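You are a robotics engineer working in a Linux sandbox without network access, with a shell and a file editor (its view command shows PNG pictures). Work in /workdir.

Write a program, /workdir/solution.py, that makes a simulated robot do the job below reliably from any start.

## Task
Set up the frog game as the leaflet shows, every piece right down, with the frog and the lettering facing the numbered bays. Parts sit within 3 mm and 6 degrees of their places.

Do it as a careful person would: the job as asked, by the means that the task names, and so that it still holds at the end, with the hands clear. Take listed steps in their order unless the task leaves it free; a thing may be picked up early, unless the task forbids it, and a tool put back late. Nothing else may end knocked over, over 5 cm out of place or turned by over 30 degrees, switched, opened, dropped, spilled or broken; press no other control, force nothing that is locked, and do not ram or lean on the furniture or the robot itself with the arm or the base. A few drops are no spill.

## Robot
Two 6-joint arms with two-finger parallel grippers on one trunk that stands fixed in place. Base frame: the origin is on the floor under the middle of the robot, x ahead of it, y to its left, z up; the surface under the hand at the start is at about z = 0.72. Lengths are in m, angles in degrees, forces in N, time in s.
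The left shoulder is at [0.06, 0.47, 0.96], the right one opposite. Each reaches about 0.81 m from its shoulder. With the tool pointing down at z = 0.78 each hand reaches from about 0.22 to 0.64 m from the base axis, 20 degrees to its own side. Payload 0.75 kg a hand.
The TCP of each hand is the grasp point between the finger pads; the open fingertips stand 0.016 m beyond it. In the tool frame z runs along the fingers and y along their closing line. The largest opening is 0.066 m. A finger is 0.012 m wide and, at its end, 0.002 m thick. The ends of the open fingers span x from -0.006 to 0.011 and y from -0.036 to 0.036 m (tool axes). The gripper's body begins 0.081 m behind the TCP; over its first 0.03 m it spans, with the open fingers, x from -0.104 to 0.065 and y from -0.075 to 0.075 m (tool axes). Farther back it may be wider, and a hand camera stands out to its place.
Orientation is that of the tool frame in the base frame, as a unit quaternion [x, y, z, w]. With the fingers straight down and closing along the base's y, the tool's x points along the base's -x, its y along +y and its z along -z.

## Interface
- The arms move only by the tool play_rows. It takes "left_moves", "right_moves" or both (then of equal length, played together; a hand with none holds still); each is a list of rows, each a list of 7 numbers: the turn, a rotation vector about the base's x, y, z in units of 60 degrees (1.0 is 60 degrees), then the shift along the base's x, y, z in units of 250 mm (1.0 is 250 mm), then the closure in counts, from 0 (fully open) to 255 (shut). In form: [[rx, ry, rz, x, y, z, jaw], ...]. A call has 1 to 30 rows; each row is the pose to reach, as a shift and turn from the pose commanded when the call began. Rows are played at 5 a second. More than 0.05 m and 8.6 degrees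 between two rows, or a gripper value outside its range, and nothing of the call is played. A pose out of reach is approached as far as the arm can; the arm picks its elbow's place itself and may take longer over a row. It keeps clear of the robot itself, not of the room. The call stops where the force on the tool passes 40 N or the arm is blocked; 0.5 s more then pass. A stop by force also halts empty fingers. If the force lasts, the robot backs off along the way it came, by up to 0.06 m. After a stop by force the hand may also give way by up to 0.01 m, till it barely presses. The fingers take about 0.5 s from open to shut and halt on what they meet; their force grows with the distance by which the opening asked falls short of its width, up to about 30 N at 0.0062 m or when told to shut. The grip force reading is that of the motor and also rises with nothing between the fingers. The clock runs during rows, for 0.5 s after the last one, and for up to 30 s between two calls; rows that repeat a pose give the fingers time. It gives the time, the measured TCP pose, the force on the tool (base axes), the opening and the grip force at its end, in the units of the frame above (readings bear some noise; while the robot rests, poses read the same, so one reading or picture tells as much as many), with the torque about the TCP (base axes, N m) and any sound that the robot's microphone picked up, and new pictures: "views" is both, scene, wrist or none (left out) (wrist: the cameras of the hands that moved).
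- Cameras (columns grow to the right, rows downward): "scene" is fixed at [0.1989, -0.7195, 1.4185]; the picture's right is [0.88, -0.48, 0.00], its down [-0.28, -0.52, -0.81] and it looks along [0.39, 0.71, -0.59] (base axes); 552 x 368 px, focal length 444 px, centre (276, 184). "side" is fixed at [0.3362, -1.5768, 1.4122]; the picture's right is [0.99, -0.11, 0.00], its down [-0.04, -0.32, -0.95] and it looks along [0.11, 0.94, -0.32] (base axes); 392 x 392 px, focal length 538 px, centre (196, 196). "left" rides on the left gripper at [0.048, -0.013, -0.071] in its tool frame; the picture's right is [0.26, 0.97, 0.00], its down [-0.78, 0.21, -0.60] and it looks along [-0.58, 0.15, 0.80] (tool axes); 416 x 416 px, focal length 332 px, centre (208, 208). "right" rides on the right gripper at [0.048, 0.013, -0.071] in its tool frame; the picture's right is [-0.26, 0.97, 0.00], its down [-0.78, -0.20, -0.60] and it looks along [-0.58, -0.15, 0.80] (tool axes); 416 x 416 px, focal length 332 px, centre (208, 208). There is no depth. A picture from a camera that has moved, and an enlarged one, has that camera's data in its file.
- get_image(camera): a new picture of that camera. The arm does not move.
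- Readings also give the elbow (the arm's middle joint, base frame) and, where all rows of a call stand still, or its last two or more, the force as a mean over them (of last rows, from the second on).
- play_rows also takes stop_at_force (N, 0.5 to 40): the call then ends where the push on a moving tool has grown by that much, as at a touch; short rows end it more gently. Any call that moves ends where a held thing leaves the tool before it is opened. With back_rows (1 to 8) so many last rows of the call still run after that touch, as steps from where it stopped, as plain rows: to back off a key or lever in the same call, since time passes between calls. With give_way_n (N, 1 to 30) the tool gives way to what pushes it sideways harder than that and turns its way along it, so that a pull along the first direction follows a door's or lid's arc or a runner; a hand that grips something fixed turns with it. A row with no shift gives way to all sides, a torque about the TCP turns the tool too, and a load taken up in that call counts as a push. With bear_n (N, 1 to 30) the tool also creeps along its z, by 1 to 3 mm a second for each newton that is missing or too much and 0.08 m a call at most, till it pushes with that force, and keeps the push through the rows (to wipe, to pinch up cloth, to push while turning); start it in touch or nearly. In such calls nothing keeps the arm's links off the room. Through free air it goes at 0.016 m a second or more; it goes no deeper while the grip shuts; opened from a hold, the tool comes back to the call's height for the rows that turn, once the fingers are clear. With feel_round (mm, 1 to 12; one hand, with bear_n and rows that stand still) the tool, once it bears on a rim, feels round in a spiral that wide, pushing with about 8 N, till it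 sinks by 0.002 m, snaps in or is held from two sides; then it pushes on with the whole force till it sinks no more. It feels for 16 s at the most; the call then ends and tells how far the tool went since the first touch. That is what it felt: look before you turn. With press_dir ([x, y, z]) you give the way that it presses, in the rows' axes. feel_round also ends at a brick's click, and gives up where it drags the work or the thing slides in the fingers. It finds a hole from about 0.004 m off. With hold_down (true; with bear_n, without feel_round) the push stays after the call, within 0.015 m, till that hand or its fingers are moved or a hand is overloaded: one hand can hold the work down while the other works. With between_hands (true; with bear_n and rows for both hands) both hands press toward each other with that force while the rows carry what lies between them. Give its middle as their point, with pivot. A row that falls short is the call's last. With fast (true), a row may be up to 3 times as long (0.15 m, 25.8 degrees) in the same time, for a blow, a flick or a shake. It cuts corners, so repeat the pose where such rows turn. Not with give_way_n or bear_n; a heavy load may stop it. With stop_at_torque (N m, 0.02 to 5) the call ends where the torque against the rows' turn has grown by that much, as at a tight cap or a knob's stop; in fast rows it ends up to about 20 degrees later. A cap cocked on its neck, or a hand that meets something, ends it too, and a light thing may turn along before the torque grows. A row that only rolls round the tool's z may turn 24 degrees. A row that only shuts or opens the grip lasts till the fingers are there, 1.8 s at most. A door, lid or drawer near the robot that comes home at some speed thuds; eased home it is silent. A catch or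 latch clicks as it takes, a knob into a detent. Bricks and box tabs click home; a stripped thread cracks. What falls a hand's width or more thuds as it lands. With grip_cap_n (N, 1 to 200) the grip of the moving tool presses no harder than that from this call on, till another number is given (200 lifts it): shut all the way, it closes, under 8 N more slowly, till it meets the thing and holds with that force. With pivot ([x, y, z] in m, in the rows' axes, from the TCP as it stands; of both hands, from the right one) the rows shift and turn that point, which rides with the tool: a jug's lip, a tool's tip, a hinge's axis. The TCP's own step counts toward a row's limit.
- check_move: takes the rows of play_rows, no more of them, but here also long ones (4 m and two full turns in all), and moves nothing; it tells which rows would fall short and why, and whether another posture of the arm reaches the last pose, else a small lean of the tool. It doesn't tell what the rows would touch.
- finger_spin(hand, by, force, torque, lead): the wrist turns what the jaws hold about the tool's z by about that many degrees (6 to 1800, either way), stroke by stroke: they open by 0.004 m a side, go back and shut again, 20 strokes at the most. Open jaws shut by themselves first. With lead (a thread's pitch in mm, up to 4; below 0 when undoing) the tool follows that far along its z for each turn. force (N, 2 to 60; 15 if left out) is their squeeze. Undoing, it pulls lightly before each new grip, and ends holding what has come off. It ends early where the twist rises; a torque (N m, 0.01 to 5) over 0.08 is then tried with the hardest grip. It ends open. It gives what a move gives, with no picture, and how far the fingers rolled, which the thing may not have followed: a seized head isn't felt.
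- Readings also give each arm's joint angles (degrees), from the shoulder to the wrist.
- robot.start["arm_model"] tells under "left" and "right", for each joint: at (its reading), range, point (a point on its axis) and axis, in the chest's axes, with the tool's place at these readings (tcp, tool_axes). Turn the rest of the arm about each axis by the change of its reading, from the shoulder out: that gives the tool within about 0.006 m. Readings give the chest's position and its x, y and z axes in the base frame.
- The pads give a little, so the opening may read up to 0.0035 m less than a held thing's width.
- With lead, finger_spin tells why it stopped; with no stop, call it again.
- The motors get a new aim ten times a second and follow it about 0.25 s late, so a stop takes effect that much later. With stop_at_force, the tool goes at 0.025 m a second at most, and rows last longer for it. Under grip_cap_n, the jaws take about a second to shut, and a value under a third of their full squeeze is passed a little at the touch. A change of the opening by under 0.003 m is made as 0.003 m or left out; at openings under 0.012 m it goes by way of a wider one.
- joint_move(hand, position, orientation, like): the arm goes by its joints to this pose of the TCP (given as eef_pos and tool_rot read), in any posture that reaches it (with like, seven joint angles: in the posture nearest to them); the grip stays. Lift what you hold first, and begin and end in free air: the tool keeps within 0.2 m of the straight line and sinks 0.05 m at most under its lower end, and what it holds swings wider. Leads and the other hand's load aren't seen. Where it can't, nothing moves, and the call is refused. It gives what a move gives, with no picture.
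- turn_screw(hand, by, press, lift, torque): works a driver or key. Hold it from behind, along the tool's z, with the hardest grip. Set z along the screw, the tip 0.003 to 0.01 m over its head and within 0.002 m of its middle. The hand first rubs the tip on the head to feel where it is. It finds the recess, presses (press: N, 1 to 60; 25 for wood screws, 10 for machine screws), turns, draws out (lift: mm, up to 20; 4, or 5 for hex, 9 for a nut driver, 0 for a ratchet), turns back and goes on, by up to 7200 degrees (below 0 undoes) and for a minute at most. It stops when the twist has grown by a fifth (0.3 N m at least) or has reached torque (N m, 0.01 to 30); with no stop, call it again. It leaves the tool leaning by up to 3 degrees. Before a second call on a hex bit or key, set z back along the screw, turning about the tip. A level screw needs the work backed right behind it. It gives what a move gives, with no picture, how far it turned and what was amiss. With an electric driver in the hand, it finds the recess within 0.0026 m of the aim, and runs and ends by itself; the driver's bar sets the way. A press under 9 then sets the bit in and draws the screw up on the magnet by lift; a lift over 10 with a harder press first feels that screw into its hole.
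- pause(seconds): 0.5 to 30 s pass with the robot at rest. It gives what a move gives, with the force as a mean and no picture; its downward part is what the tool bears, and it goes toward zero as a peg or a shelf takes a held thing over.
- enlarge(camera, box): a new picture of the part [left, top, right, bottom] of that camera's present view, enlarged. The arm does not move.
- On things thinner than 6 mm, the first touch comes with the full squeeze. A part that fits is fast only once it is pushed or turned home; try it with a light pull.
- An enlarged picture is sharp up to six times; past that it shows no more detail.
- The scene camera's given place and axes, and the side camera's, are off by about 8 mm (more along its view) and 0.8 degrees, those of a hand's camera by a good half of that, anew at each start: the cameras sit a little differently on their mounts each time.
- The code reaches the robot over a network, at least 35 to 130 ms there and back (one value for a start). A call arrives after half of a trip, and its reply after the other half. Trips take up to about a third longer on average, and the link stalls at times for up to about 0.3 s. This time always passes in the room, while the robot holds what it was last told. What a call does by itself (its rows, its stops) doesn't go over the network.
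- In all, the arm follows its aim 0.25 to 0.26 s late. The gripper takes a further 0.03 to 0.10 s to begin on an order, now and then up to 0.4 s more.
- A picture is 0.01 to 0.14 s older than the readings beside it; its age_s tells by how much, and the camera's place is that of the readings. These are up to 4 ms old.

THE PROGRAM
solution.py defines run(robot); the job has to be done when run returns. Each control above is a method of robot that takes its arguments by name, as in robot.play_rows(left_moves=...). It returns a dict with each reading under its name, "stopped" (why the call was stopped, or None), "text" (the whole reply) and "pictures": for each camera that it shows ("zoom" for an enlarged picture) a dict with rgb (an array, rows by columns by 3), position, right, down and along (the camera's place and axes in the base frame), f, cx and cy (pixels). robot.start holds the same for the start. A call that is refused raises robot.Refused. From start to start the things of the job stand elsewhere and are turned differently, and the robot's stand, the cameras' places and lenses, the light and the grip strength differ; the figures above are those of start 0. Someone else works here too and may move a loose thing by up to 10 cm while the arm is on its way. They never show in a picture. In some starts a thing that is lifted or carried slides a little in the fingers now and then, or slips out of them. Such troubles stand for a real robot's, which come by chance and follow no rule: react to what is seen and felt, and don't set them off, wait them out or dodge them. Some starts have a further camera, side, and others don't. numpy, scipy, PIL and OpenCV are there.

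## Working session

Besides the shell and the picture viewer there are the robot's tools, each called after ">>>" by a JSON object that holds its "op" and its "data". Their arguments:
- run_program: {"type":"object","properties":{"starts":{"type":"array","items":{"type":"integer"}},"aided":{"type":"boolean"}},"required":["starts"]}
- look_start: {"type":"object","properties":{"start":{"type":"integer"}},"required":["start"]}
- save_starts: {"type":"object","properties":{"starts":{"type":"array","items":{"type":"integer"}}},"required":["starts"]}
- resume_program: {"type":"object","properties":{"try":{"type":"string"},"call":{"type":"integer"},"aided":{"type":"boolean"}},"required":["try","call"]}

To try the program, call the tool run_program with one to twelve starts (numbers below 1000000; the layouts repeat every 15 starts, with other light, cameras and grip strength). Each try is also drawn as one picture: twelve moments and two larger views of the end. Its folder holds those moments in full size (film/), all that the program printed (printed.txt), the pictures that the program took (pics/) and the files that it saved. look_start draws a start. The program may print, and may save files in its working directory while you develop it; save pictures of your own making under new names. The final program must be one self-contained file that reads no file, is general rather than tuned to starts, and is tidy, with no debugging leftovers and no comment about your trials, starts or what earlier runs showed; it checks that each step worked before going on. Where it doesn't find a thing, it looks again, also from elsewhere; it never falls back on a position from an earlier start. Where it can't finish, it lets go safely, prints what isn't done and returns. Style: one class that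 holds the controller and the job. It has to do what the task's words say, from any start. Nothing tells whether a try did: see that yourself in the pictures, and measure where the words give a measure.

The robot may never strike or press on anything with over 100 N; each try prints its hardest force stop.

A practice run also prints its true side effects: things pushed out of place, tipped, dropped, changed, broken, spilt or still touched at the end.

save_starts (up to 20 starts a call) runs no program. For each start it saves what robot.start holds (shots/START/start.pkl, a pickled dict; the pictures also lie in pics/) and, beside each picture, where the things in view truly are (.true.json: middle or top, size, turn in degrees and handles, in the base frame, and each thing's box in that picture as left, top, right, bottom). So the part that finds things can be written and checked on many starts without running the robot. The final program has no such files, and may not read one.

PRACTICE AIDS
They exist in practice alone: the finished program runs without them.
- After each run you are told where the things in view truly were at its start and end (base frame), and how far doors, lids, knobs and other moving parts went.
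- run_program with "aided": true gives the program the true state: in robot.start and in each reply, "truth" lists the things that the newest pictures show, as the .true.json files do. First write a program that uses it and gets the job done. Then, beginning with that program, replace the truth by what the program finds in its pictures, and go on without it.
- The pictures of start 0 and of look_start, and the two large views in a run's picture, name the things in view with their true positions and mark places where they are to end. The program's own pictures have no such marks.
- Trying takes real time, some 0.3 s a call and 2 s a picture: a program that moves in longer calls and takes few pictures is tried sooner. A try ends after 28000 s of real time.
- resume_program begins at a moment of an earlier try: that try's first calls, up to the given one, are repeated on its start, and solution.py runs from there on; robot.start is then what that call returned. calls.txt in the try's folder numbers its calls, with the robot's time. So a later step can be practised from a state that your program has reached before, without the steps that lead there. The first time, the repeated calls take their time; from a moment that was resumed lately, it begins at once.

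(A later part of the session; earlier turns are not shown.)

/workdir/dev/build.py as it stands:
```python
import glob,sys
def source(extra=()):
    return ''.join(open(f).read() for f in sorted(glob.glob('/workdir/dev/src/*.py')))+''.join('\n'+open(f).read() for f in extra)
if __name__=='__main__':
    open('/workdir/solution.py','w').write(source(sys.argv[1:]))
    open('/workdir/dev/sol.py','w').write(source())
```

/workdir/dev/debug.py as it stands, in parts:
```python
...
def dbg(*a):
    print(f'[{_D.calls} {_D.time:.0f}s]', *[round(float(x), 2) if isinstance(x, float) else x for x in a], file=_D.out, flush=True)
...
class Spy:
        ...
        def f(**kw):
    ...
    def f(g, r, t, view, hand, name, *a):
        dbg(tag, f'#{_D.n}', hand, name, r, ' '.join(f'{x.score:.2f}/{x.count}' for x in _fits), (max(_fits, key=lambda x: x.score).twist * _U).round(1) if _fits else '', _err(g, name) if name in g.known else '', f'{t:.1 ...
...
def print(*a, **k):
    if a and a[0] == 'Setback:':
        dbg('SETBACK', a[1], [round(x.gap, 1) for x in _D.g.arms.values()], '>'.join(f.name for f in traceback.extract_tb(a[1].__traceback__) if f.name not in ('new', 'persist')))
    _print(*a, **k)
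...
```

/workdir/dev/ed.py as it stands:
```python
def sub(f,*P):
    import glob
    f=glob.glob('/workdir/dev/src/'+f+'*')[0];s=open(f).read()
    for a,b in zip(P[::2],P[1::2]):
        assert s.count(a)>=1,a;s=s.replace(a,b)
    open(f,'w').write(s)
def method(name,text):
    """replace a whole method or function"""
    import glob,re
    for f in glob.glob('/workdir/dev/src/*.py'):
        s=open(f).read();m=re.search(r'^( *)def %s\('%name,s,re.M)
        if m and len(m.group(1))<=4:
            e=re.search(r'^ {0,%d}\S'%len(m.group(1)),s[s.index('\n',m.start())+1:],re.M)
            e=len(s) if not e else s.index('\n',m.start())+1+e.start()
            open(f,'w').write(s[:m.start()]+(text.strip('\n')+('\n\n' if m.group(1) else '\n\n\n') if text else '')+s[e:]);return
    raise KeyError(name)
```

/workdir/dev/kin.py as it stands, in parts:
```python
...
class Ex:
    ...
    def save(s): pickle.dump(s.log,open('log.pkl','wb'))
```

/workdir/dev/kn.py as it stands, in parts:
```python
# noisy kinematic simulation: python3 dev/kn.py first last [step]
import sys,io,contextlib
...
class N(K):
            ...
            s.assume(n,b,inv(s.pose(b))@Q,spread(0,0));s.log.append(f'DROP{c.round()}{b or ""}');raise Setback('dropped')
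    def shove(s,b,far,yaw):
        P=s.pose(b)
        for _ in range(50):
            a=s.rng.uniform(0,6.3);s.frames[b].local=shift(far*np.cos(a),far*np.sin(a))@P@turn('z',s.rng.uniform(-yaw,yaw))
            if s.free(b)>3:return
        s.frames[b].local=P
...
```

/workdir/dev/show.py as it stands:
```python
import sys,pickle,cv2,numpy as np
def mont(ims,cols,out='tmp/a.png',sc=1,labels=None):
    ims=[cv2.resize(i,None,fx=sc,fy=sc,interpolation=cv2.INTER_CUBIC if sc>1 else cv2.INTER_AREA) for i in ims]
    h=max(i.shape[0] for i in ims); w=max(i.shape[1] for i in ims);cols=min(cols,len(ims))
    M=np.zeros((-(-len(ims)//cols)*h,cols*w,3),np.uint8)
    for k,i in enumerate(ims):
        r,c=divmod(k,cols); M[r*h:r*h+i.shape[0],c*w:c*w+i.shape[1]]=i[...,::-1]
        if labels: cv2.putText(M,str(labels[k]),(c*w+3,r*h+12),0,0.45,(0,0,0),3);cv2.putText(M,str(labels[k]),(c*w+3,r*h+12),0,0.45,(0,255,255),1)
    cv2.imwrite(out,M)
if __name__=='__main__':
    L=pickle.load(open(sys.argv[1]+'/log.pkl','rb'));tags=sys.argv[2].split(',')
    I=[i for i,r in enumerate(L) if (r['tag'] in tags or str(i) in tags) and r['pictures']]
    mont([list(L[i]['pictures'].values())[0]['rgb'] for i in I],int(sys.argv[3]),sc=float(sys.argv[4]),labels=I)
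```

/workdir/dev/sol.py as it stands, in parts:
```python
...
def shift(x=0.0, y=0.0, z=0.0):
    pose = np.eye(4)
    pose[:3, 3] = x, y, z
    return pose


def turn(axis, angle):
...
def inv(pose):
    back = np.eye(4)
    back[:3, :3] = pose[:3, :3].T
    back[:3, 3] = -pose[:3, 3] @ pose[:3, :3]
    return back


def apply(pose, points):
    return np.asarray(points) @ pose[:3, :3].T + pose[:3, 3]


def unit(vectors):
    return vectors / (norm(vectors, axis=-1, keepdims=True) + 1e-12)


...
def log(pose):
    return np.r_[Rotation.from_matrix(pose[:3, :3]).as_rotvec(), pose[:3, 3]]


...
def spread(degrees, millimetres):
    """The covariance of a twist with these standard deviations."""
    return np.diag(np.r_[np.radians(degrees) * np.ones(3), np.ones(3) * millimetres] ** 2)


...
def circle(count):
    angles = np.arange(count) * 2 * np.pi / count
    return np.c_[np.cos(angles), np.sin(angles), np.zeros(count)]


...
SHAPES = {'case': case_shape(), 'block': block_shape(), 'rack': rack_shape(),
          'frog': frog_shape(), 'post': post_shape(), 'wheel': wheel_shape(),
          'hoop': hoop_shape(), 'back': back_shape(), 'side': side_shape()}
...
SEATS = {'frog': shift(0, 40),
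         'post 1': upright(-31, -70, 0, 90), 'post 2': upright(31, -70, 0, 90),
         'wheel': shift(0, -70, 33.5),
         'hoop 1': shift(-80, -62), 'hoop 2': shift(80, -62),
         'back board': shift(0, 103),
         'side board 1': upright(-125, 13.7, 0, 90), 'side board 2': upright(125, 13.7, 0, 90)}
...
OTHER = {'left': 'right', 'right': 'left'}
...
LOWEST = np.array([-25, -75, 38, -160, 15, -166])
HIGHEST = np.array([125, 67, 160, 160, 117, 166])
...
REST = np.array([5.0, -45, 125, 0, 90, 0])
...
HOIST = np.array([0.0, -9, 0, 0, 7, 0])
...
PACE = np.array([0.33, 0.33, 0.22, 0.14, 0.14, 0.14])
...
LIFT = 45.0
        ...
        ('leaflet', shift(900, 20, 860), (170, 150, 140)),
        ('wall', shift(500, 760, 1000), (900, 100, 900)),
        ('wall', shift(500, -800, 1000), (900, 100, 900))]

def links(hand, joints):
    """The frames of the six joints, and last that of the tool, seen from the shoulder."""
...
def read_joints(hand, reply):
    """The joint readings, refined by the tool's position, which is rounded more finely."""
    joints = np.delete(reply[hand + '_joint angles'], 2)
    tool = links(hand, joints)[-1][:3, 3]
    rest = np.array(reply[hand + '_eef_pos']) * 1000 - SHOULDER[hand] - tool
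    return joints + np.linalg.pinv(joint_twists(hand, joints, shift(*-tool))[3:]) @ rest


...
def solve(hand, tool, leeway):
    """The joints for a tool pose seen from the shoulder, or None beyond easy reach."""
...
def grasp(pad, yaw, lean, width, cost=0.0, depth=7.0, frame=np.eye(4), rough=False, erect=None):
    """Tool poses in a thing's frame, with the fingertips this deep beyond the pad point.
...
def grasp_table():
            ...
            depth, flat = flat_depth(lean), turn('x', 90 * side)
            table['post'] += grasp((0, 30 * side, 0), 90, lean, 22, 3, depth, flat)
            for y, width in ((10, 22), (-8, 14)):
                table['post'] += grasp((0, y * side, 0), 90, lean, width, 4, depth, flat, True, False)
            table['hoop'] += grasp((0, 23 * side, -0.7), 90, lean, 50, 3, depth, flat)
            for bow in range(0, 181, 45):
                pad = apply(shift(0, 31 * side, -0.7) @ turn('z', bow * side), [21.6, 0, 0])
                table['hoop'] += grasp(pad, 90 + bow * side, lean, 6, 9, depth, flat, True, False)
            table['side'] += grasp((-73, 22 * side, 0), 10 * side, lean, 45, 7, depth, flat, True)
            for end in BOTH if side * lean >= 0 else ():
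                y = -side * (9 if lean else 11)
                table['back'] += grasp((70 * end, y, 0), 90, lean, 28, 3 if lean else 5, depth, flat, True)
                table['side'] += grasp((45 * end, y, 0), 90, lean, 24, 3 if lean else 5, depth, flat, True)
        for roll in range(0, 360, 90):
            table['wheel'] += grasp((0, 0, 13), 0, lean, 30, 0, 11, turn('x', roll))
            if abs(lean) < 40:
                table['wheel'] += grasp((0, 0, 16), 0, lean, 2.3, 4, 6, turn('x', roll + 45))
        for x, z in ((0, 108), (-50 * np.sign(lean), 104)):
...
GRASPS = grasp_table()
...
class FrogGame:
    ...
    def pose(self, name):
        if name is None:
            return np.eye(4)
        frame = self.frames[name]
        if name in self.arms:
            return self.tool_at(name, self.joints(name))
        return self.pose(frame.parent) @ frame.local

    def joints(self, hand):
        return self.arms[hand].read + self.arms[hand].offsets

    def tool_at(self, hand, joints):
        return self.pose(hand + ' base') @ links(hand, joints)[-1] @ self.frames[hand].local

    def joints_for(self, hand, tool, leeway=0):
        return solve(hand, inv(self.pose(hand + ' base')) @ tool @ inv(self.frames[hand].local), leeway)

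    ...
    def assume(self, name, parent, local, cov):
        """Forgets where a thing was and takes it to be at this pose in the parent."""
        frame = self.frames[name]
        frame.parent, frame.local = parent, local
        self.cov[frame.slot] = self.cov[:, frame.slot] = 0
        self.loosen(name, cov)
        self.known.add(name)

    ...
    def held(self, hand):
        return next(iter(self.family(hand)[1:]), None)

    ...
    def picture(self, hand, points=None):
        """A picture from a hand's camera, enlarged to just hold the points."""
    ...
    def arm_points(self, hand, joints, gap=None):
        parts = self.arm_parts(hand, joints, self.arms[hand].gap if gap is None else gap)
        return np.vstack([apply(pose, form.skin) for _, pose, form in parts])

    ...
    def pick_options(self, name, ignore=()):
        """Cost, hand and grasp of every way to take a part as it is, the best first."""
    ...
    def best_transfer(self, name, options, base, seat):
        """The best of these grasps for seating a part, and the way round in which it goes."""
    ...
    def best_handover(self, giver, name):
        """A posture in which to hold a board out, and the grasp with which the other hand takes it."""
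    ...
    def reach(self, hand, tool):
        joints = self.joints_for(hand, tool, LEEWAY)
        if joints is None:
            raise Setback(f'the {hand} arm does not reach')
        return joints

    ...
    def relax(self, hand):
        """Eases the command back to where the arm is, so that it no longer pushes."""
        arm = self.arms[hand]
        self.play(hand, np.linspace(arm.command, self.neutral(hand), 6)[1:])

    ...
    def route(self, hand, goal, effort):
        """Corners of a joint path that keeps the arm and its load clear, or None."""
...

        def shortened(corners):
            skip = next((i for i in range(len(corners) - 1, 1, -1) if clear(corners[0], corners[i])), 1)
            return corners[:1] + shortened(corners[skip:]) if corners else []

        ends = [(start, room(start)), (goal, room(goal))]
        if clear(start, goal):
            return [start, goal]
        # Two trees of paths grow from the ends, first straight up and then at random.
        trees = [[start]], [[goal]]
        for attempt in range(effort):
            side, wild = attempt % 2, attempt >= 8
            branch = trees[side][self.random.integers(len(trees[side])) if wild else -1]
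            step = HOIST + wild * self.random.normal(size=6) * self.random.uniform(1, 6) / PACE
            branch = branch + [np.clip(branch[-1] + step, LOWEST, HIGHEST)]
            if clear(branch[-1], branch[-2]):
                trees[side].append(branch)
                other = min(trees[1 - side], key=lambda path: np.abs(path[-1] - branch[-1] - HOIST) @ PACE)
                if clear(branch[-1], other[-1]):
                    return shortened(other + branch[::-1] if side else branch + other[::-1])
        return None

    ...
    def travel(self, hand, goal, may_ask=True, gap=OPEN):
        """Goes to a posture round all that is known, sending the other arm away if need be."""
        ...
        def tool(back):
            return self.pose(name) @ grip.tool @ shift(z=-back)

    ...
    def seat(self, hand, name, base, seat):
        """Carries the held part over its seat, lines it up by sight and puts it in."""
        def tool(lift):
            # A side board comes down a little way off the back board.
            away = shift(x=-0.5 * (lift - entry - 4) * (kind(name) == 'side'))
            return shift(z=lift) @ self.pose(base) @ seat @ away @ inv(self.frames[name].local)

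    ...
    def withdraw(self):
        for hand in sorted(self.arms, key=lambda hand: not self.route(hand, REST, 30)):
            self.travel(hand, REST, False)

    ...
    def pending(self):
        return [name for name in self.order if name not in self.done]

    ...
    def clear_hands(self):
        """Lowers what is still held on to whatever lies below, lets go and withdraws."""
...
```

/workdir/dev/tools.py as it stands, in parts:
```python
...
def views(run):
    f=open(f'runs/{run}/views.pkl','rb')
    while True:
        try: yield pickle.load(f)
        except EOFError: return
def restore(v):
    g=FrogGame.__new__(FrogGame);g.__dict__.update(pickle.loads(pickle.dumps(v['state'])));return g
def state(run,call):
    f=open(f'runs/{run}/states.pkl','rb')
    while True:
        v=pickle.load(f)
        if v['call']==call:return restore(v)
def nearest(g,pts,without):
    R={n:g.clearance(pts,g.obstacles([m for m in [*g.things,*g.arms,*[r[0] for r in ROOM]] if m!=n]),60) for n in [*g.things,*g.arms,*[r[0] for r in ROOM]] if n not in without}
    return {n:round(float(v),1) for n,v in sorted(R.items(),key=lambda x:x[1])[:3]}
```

View /workdir/tmp/a.png

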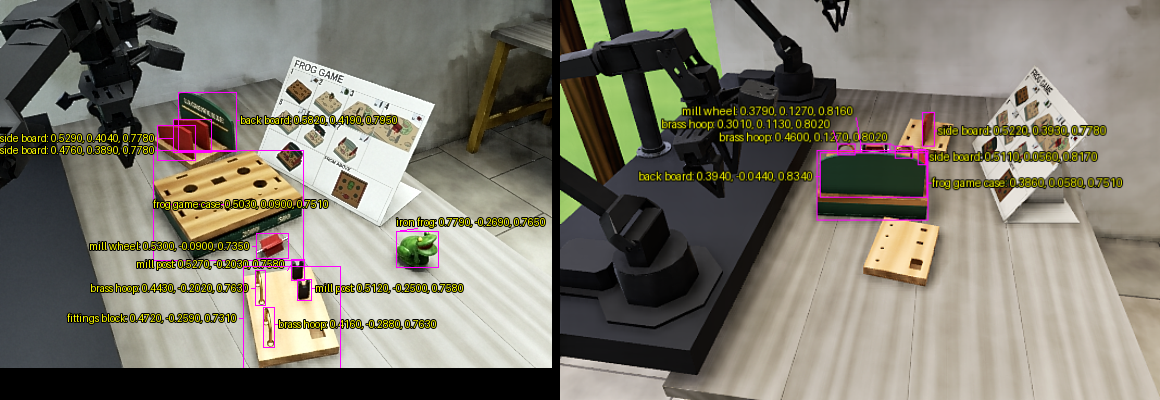

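```bash
cd /workdir && cat > dev/x8.py <<'EOF'
def experiment(g):
    from PIL import Image
    r = g.robot
    g.withdraw()
    for z in (900, 1000, 1100, 1200, 1300, 1400, 1500):
        # fingers pointing to -x
        for y in (-0, -100):
            out = []
            for hand in ('right',):
                cur = links(hand, g.arms[hand].command)[-1]
                rows = []
                for x in range(200, -260, -20):
                    j = solve(hand, shift(x - 60, y + 470, z - 960) @ turn('x', -75 - (1100 - z) / 10) @ turn('z', 90), 30)
                    if j is None: continue
                    t = links(hand, j)[-1]
                    rows.append((x, np.r_[np.degrees(log(t @ inv(cur))[:3]) / 60, (t - cur)[:3, 3] / 250, 0].tolist()))
                if rows:
                    try: rep = r.check_move(**{hand + '_moves': [w for _, w in rows]}); dbg('PROBE', z, y, rows[0][0], rows[-1][0], rep['text'][:700])
                    except Exception as e: dbg('PROBE', z, y, e)
    n = 0
    for hand, s in (('right', -1), ('left', 1)):
        for target in ([-100, 0, 1000], [-100, 0, 1400]):
            best = None
            for _ in range(20000):
                eye = g.random.uniform((100, 300, 1050), (500, 480, 1400)) * [1, s, 1]
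                a = unit(np.array(target) - eye); x = unit(np.cross(a, g.random.normal(size=3))); cam = shift(*eye); cam[:3, :3] = np.c_[x, np.cross(a, x), a]
                j = g.joints_for(hand, cam @ inv(g.frames[hand + ' camera'].local))
                if j is not None and g.arm_points(hand, j)[:, 2].min() > 930 and abs(j[0]) < 40:
                    c = np.abs(j - REST) @ PACE
                    if best is None or c < best[0]: best = c, j
            if best:
                g.travel(hand, best[1], False); g.picture(hand); dbg('PIC', hand, best[1])
        g.travel(hand, REST, False)
EOF
python3 dev/build.py dev/debug.py dev/x8.py
```

```text
(no output)
```

>>> {"op": "run_program", "data": {"starts": [343], "aided": true}}

```text
start 343: the program ran to its end; ended at 50 s after 28 calls; force stops 0; side effects: none; picture: runs/046_start343/film.png
truly, at the start (base frame, m): frog game case middle [0.495, -0.062, 0.751], turned 21.0 degrees; back board middle [0.446, 0.246, 0.795], turned -102.0 degrees; side board middle [0.392, 0.257, 0.778], turned -102.0 degrees; side board middle [0.338, 0.268, 0.778], turned -102.0 degrees; brass hoop middle [0.449, -0.326, 0.763], turned -91.0 degrees; mill post middle [0.529, -0.302, 0.758], turned -91.0 degrees; brass hoop middle [0.447, -0.416, 0.763], turned -91.0 degrees; mill post middle [0.528, -0.352, 0.758], turned -91.0 degrees; mill wheel middle [0.71, -0.333, 0.735], turned 150.0 degrees; iron frog middle [0.526, -0.427, 0.773], turned -91.0 degrees; board rack middle [0.392, 0.257, 0.731], turned -102.0 degrees; fittings block middle [0.493, -0.372, 0.731], turned -91.0 degrees
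truly, at the end (base frame, m): frog game case middle [0.495, -0.062, 0.751], turned 21.0 degrees; back board middle [0.446, 0.246, 0.795], turned -102.0 degrees; side board middle [0.392, 0.257, 0.778], turned -102.0 degrees; side board middle [0.338, 0.268, 0.778], turned -102.0 degrees; brass hoop middle [0.449, -0.326, 0.763], turned -91.0 degrees; mill post middle [0.529, -0.302, 0.758], turned -91.0 degrees; brass hoop middle [0.447, -0.416, 0.763], turned -91.0 degrees; mill post middle [0.528, -0.352, 0.758], turned -91.0 degrees; mill wheel middle [0.71, -0.333, 0.735], turned 150.0 degrees; iron frog middle [0.526, -0.427, 0.773], turned -91.0 degrees; board rack middle [0.392, 0.257, 0.731], turned -102.0 degrees; fittings block middle [0.493, -0.372, 0.731], turned -91.0 degrees
calls 28 pics 4 cpu 11
```

```bash
cd /workdir && rm -rf 046_start*; grep "PIC" runs/046_start343/dbg.txt; grep -A3 PROBE runs/046_start343/dbg.txt | cut -c1-330 | head -8; cat > tmp/t.py <<'EOF'
import sys;sys.path.insert(0,'dev')
from tools import *
ims=[]
for v in views('046_start343'):
    p=v['pic'];im=cv2.resize(p['rgb'],None,fx=1.3,fy=1.3);im=(255*(im/255.)**.6).astype('u1')
    R=np.array([p['right'],p['down'],p['along']]);o=np.array(p['position'])*1000
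    def px(q):
        c=R@(np.array(q)-o);return tuple(((c[:2]/c[2]*p['f']+[p['cx'],p['cy']])*1.3).astype(int).tolist())
    for x,col in ((0,(255,0,0)),(-100,(0,200,0)),(-200,(0,0,255))):
        for z in range(850,1800,100):
            cv2.circle(im,px((x,0,z)),2,col,-1)
            if x==0:cv2.putText(im,str(z),px((x,0,z)),0,.35,(255,0,0))
    ims.append(im)
from PIL import Image
Image.fromarray(np.vstack([np.hstack(ims[:2]),np.hstack(ims[2:4])])).save('tmp/a.png')
EOF
python3 tmp/t.py
```

```text
[20 18s] PIC right [   7.41  -44.23  135.09   38.89  114.39 -107.57]
[22 24s] PIC right [   4.51  -48.51  124.91   84.17  111.47 -107.41]
[25 38s] PIC left [ 14.13 -43.51 128.43  38.84 116.68 -94.84]
[27 44s] PIC left [  9.2  -44.83 115.02  82.4  115.95 -87.99]
[5 9s] PROBE 900 0 200 -240 right hand would fall short: row 1, 6, 7, 8, 9, 10, 11, 12, 13, 14, 15, 16, 17, 18, 19, 20, 21, 22, 23 (row 1: the arm can't take that pose from this posture; short by 0.21 m and 46.0 degrees; no clear posture reaches the last pose from here)
[6 9s] REPLY check_move None {'right hand would fall short': 'row 3, 4, 5, 6, 7, 8, 9, 10, 11, 12, 13, 14, 15, 16, 17, 18, 19, 20, 21, 22, 23 (row 3: joint 6 at its end (1 is at the shoulder); short by 0.011 m and 0.0 degrees; another posture of the arm reaches the last pose)'} None None
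[6 9s] PROBE 900 -100 200 -240 right hand would fall short: row 3, 4, 5, 6, 7, 8, 9, 10, 11, 12, 13, 14, 15, 16, 17, 18, 19, 20, 21, 22, 23 (row 3: joint 6 at its end (1 is at the shoulder); short by 0.011 m and 0.0 degrees; another posture of the arm reaches the last pose)
[7 9s] REPLY check_move None {'right hand would fall short': "row 1, 8, 9, 10, 11, 12, 13, 14, 15, 16, 17, 18, 19, 20, 21, 22, 23 (row 1: the arm can't take that pose from this posture; short by 0.183 m and 45.0 degrees; no clear posture reaches the last pose from here)"} None None
[7 9s] PROBE 1000 0 200 -240 right hand would fall short: row 1, 8, 9, 10, 11, 12, 13, 14, 15, 16, 17, 18, 19, 20, 21, 22, 23 (row 1: the arm can't take that pose from this posture; short by 0.183 m and 45.0 degrees; no clear posture reaches the last pose from here)
[8 9s] REPLY check_move None {'right hand would fall short': 'row 7, 8, 9, 10, 11, 12, 13, 14, 15, 16, 17, 18, 19, 20, 21, 22, 23 (row 7: joint 6 at its end (1 is at the shoulder); short by 0.011 m and 0.0 degrees; another posture of the arm reaches the last pose)'} None None
[8 9s] PROBE 1000 -100 200 -240 right hand would fall short: row 7, 8, 9, 10, 11, 12, 13, 14, 15, 16, 17, 18, 19, 20, 21, 22, 23 (row 7: joint 6 at its end (1 is at the shoulder); short by 0.011 m and 0.0 degrees; another posture of the arm reaches the last pose)
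[9 9s] REPLY check_move None {'right hand would fall short': "row 1, 8, 9, 10, 11, 12, 13, 14, 15, 16, 17, 18, 19, 20, 21, 22, 23 (row 1: the arm can't take that pose from this posture; short by 0.172 m and 45.0 degrees; no clear posture reaches the last pose from here)"} None None
```

View /workdir/tmp/a.png

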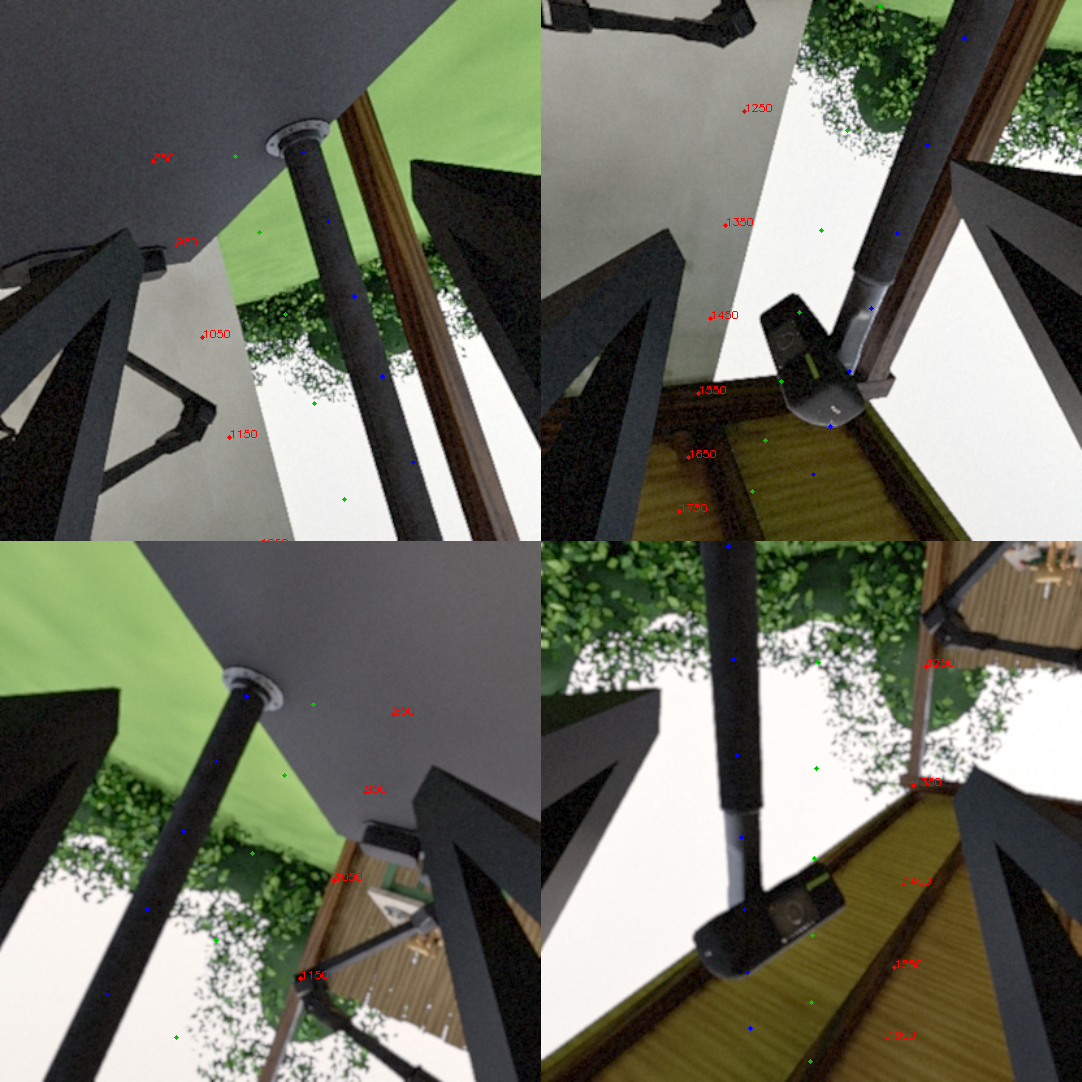

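```bash
cd /workdir && cat > tmp/e.py <<'EOF'
import sys; sys.path.insert(0,'dev')
from ed import *
sub('20', """        ('wall', shift(500, 760, 1000), (900, 100, 900)),
""", """        ('mast', shift(-250, 0, 1300), (210, 200, 600)),
        ('wall', shift(-350, 0, 1000), (100, 900, 900)),
        ('wall', shift(500, 760, 1000), (900, 100, 900)),
""")
s=open('dev/kn.py').read()
s=s.replace("    def shove(s","    def relax(s,h):pass\n    def clear_hands(s):pass\n    def shove(s",1)
open('dev/kn.py','w').write(s)
EOF
python3 tmp/e.py; cat > tmp/t.py <<'EOF'
import sys;sys.path.insert(0,'dev')
from tools import *
g=state('045_start343',371);n='side board 1';h='left'
w=g.best_transfer(n,g.pick_options(n),'case',SEATS[n])
goal=g.reach(h,shift(z=LIFT)@g.pose('case')@w.seat@inv(g.frames[n].local))
for i in range(12):
    t=time.time();C=g.route(h,goal,30);first=C is not None;C=C or g.route(h,goal,1500)
    T=np.array([g.tool_at(h,j)[:3,3] for a,b in zip(C,C[1:]) for j in np.linspace(a,b,8)])
    print(first,len(C),round(sum(np.abs(a-b)@PACE for a,b in zip(C,C[1:]))),T.min(0).round(),T.max(0).round(),round(time.time()-t,1))
j=g.joints(h)
for k in range(5):
    a,b=j+HOIST*k,goal+HOIST*k;out=[]
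    for q in np.linspace(a,b,9):
        P=np.vstack([g.arm_points(h,q),apply(g.tool_at(h,q)@g.frames[n].local,SHAPES['side'].skin)]);out.append(list(nearest(g,P,[h,n]).items())[0])
    print(k,out)
EOF
OMP_NUM_THREADS=1 python3 tmp/t.py; MOVE=0.2 DROP="frog post wheel hoop side" OMP_NUM_THREADS=1 python3 dev/kn.py 2079 2080 | cut -c1-600
```

```text
False 4 67 [260. -92. 852.] [ 418.  261. 1195.] 1.3
False 5 95 [ 294. -136.  852.] [ 395.  287. 1124.] 1.1
True 4 126 [ 238. -125.  852.] [ 362.  473. 1257.] 0.5
True 4 104 [ 179. -171.  852.] [ 335.  309. 1401.] 0.4
True 4 79 [ 294. -148.  852.] [ 393.  287. 1406.] 0.4
False 4 102 [167. -85. 852.] [ 350.  387. 1105.] 0.8
True 4 96 [ 278. -112.  852.] [ 338.  391. 1163.] 0.6
True 4 99 [ 168. -165.  852.] [ 335.  267. 1381.] 0.4
False 4 98 [ 202. -108.  852.] [ 351.  309. 1371.] 0.9
False 4 70 [217. -84. 852.] [ 335.  261. 1191.] 1.8
True 4 79 [ 237. -109.  852.] [ 395.  276. 1199.] 0.5
False 4 73 [ 232. -102.  852.] [ 349.  261. 1211.] 0.9
0 [('rack', 32.2), ('rack', 22.0), ('back board', 15.0), ('back board', 12.2), ('case', -5.8), ('case', -8.9), ('case', -5.2), ('back board', -4.2), ('back board', 1.2)]
1 [('case', 60.0), ('case', 60.0), ('case', 60.0), ('case', 60.0), ('back board', 7.8), ('back board', -4.3), ('back board', -4.5), ('back board', -2.9), ('back board', 3.3)]
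2 [('case', 60.0), ('case', 60.0), ('case', 60.0), ('case', 60.0), ('back board', 33.4), ('back board', 11.0), ('back board', 32.8), ('back board', 50.6), ('case', 60.0)]
3 [('case', 60.0), ('case', 60.0), ('case', 60.0), ('case', 60.0), ('case', 60.0), ('case', 60.0), ('case', 60.0), ('case', 60.0), ('case', 60.0)]
4 [('case', 60.0), ('case', 60.0), ('case', 60.0), ('case', 60.0), ('case', 60.0), ('case', 60.0), ('case', 60.0), ('case', 60.0), ('case', 60.0)]
2079 9 FAIL ['side board 2'] {'case': (256, 4)} 4 slides 152 s [r pull case 413,133,74] [l pull case 311,76,96] [r pull case 303,54,93] r:frog(0) r:post 2(3) r:post 1(1) r:wheel(3) r:hoop 2(3) r:hoop 1(0) l:back(1) l:side 1(1) l:side 2(0) DROP[661. 336.]rack l:side 2(10r) no handover|Setback: no handover|Setback: there is no place for the side board 2|Setback: there is no place for the side board 2|Setback: there is no place for the side board 2|Not done: side board 2|
```

```bash
cd /workdir && cat > tmp/e.py <<'EOF'
import sys; sys.path.insert(0,'dev')
from ed import *
sub('60', """            side, wild = attempt % 2, attempt >= 8
            branch = trees[side][self.random.integers(len(trees[side])) if wild else -1]
            step = HOIST + wild * self.random.normal(size=6) * self.random.uniform(1, 6) / PACE
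            branch = branch + [np.clip(branch[-1] + step, LOWEST, HIGHEST)]
""", """            side, wild = attempt % 2, attempt >= 12
            branch = trees[side][self.random.integers(len(trees[side])) if wild else -1]
            step = HOIST + wild * self.random.normal(size=6) * self.random.uniform(1, 6) / PACE
            raised = self.joints_for(hand, shift(z=55) @ self.tool_at(hand, branch[-1])) if attempt < 6 else None
            branch = branch + [np.clip(branch[-1] + step, LOWEST, HIGHEST) if raised is None else raised]
""", "first straight up and then at random", "first upwards and then at random")
EOF
python3 tmp/e.py; OMP_NUM_THREADS=1 python3 tmp/t.py | head -3; cat > tmp/t2.py <<'EOF'
import sys;sys.path.insert(0,'dev')
from tools import *
g=state('045_start354',[v['call'] for v in __import__('itertools').takewhile(lambda x:True,iter(lambda f=open('runs/045_start354/states.pkl','rb'):pickle.load(f) if f.peek(1) else None,None))][-2])
n=g.pending()[0];print(n)
for gr in GRASPS['side']:
    if gr.rough and gr.width==45:
        g.assume(n,'left',inv(gr.tool),spread(0,0));g.arms['left'].grip=gr;t=time.time();w=g.best_handover('left',n)
        print(gr.tool[:3,2].round(2),gr.tool[:3,0].round(1),round(gr.cost,1),round(w.cost,1),round(time.time()-t),flush=True)
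EOF
OMP_NUM_THREADS=1 timeout 500 python3 tmp/t2.py
```

```text
True 4 77 [ 165. -122.  852.] [ 486.  261. 1198.] 0.5
False 4 81 [ 219. -125.  852.] [ 345.  261. 1108.] 0.9
True 4 91 [ 278. -131.  852.] [ 339.  321. 1167.] 0.6
side board 2
[-0.63 -0.77 -0.11] [-0.8  0.6 -0.1] 9.6 inf 14
[-0.63 -0.77 -0.11] [ 0.8 -0.6  0.1] 9.6 inf 12
[-0.63  0.77 -0.11] [-0.8 -0.6 -0.1] 9.6 inf 10
[-0.63  0.77 -0.11] [0.8 0.6 0.1] 9.6 inf 9
[-0.49 -0.87 -0.09] [-0.9  0.5 -0.2] 8.4 25.0 13
[-0.49 -0.87 -0.09] [ 0.9 -0.5  0.2] 8.4 22.4 6
[-0.49  0.87 -0.09] [-0.9 -0.5 -0.2] 8.4 25.1 8
[-0.49  0.87 -0.09] [0.9 0.5 0.2] 8.4 22.3 4
[-0.34 -0.94 -0.06] [-0.9  0.3 -0.2] 7.6 20.1 1
[-0.34 -0.94 -0.06] [ 0.9 -0.3  0.2] 7.6 20.1 1
[-0.34  0.94 -0.06] [-0.9 -0.3 -0.2] 7.6 20.1 1
[-0.34  0.94 -0.06] [0.9 0.3 0.2] 7.6 20.1 1
[-0.17 -0.98 -0.03] [-1.   0.2 -0.2] 7.2 20.1 1
[-0.17 -0.98 -0.03] [ 1.  -0.2  0.2] 7.2 20.1 1
[-0.17  0.98 -0.03] [-1.  -0.2 -0.2] 7.2 20.1 1
[-0.17  0.98 -0.03] [1.  0.2 0.2] 7.2 20.1 1
[ 0. -1. -0.] [-1.  -0.  -0.2] 7.0 20.1 1
[ 0. -1. -0.] [1.  0.  0.2] 7.0 20.1 1
[ 0.  1. -0.] [-1.   0.  -0.2] 7.0 20.1 1
[ 0.  1. -0.] [ 1.  -0.   0.2] 7.0 20.1 1
[ 0.17 -0.98  0.03] [-1.  -0.2 -0.2] 7.2 20.1 1
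[ 0.17 -0.98  0.03] [1.  0.2 0.2] 7.2 20.1 1
[0.17 0.98 0.03] [-1.   0.2 -0.2] 7.2 20.1 1
[0.17 0.98 0.03] [ 1.  -0.2  0.2] 7.2 20.1 1
[ 0.34 -0.94  0.06] [-0.9 -0.3 -0.2] 7.6 20.1 1
[ 0.34 -0.94  0.06] [0.9 0.3 0.2] 7.6 20.1 1
[0.34 0.94 0.06] [-0.9  0.3 -0.2] 7.6 20.1 1
[0.34 0.94 0.06] [ 0.9 -0.3  0.2] 7.6 20.1 1
[ 0.49 -0.87  0.09] [-0.9 -0.5 -0.2] 8.4 20.1 1
[ 0.49 -0.87  0.09] [0.9 0.5 0.2] 8.4 20.1 1
[0.49 0.87 0.09] [-0.9  0.5 -0.2] 8.4 20.1 1
[0.49 0.87 0.09] [ 0.9 -0.5  0.2] 8.4 20.1 1
[ 0.63 -0.77  0.11] [-0.8 -0.6 -0.1] 9.6 20.1 1
[ 0.63 -0.77  0.11] [0.8 0.6 0.1] 9.6 20.1 1
[0.63 0.77 0.11] [-0.8  0.6 -0.1] 9.6 20.1 1
[0.63 0.77 0.11] [ 0.8 -0.6  0.1] 9.6 20.1 1
[ 0.75 -0.64  0.13] [-0.6 -0.8 -0.1] 11.0 20.1 1
[ 0.75 -0.64  0.13] [0.6 0.8 0.1] 11.0 20.1 1
[0.75 0.64 0.13] [-0.6  0.8 -0.1] 11.0 20.1 1
[0.75 0.64 0.13] [ 0.6 -0.8  0.1] 11.0 20.1 1
```

```bash
cd /workdir && cat > tmp/t.py <<'EOF'
import sys;sys.path.insert(0,'dev')
from tools import *
g=state('045_start343',371);n='side board 1';h='left'
w=g.best_transfer(n,g.pick_options(n),'case',SEATS[n])
goal=g.reach(h,shift(z=LIFT)@g.pose('case')@w.seat@inv(g.frames[n].local))
for j in (g.joints(h),goal):
  for k in range(1,5):
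    q=g.joints_for(h,shift(z=55*k)@g.tool_at(h,j),99);print(k,q,g.joints_for(h,shift(z=55*k)@g.tool_at(h,j)) is not None)
EOF
OMP_NUM_THREADS=1 python3 tmp/t.py
```

```text
1 [ 50.23  16.16 104.15 -23.17  80.36 -43.3 ] True
2 [ 50.21  11.73  99.06 -22.84  89.12 -47.05] True
3 [ 50.19   8.91  92.05 -23.09  98.17 -50.91] True
4 [ 50.17   7.84  82.91 -24.03 107.52 -55.11] True
1 [  68.84   31.68   71.14   -7.46   48.04 -164.91] True
2 [  68.82   29.94   63.47   -6.57   57.39 -166.38] False
3 [  68.81   30.44   52.1    -5.95   68.19 -167.73] False
4 [  68.79   35.56   32.3    -5.55   82.79 -169.26] False
```

```bash
cd /workdir && cat > tmp/e.py <<'EOF'
import sys; sys.path.insert(0,'dev')
from ed import *
sub('60', """            raised = self.joints_for(hand, shift(z=55) @ self.tool_at(hand, branch[-1])) if attempt < 6 else None
            branch = branch + [np.clip(branch[-1] + step, LOWEST, HIGHEST) if raised is None else raised]
""", """            raised = self.joints_for(hand, shift(z=55) @ self.tool_at(hand, branch[-1]), 20) if attempt < 6 else None
            branch = branch + [np.clip(branch[-1] + step if raised is None else raised, LOWEST, HIGHEST)]
""")
sub('20', """            table['side'] += grasp((-73, 22 * side, 0), 10 * side, lean, 45, 7, depth, flat, True)
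""", """            if lean > -40:
                table['side'] += grasp((-73, 22 * side, 0), 10 * side, lean, 45, 7, depth, flat, True)
""")
EOF
python3 tmp/e.py; cat > tmp/t.py <<'EOF'
import sys;sys.path.insert(0,'dev')
from tools import *
import glob
tot=[]
for run in sorted(glob.glob('runs/045_*')):
  f=open(run+'/states.pkl','rb')
  while f.peek(1):
    g=restore(pickle.load(f));g.random=np.random.default_rng(1)
    for h in g.arms:
      n=g.held(h)
      if not n: continue
      w=g.best_transfer(n,g.pick_options(n),'case',SEATS[n])
      if w.cost==np.inf: continue
      goal=g.reach(h,shift(z=LIFT)@g.pose('case')@w.seat@inv(g.frames[n].local))
      g.arms[OTHER[h]].read=REST
      C=g.route(h,goal,30);first=C is not None;C=C or g.route(h,goal,1500)
      if C is None: print('none',run,n);continue
      T=np.array([g.tool_at(h,j)[:3,3] for a,b in zip(C,C[1:]) for j in np.linspace(a,b,8)])
      tot.append((first,len(C),sum(np.abs(a-b)@PACE for a,b in zip(C,C[1:])),T[:,0].min(),T[:,2].max()))
tot=np.array(tot,float);print(len(tot),tot.mean(0),tot[:,2:].max(0),tot[:,3].min())
EOF
OMP_NUM_THREADS=1 python3 tmp/t.py; cp dev/src/60_move.py tmp/60_new.py; cp keep/src_045/60_move.py dev/src/; OMP_NUM_THREADS=1 python3 tmp/t.py; cp tmp/60_new.py dev/src/60_move.py
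```

```text
115 [  0.95   3.41  51.58 331.16 975.67] [ 128.34  544.39 1408.49] -145.04528002744652
115 [  0.98   3.38  53.3  318.51 984.37] [ 170.83  544.39 1408.49] -145.04528002744652
```

```bash
cd /workdir && cp keep/src_045/60_move.py dev/src/ && python3 dev/build.py dev/debug.py; cp -r dev/src keep/src_047; export OMP_NUM_THREADS=1; (MOVE=0.3 nohup timeout 1500 python3 dev/kn.py 3000 3400 > tmp/k2.txt 2>&1 &) ; sleep 3
```

```text
(no output)
```

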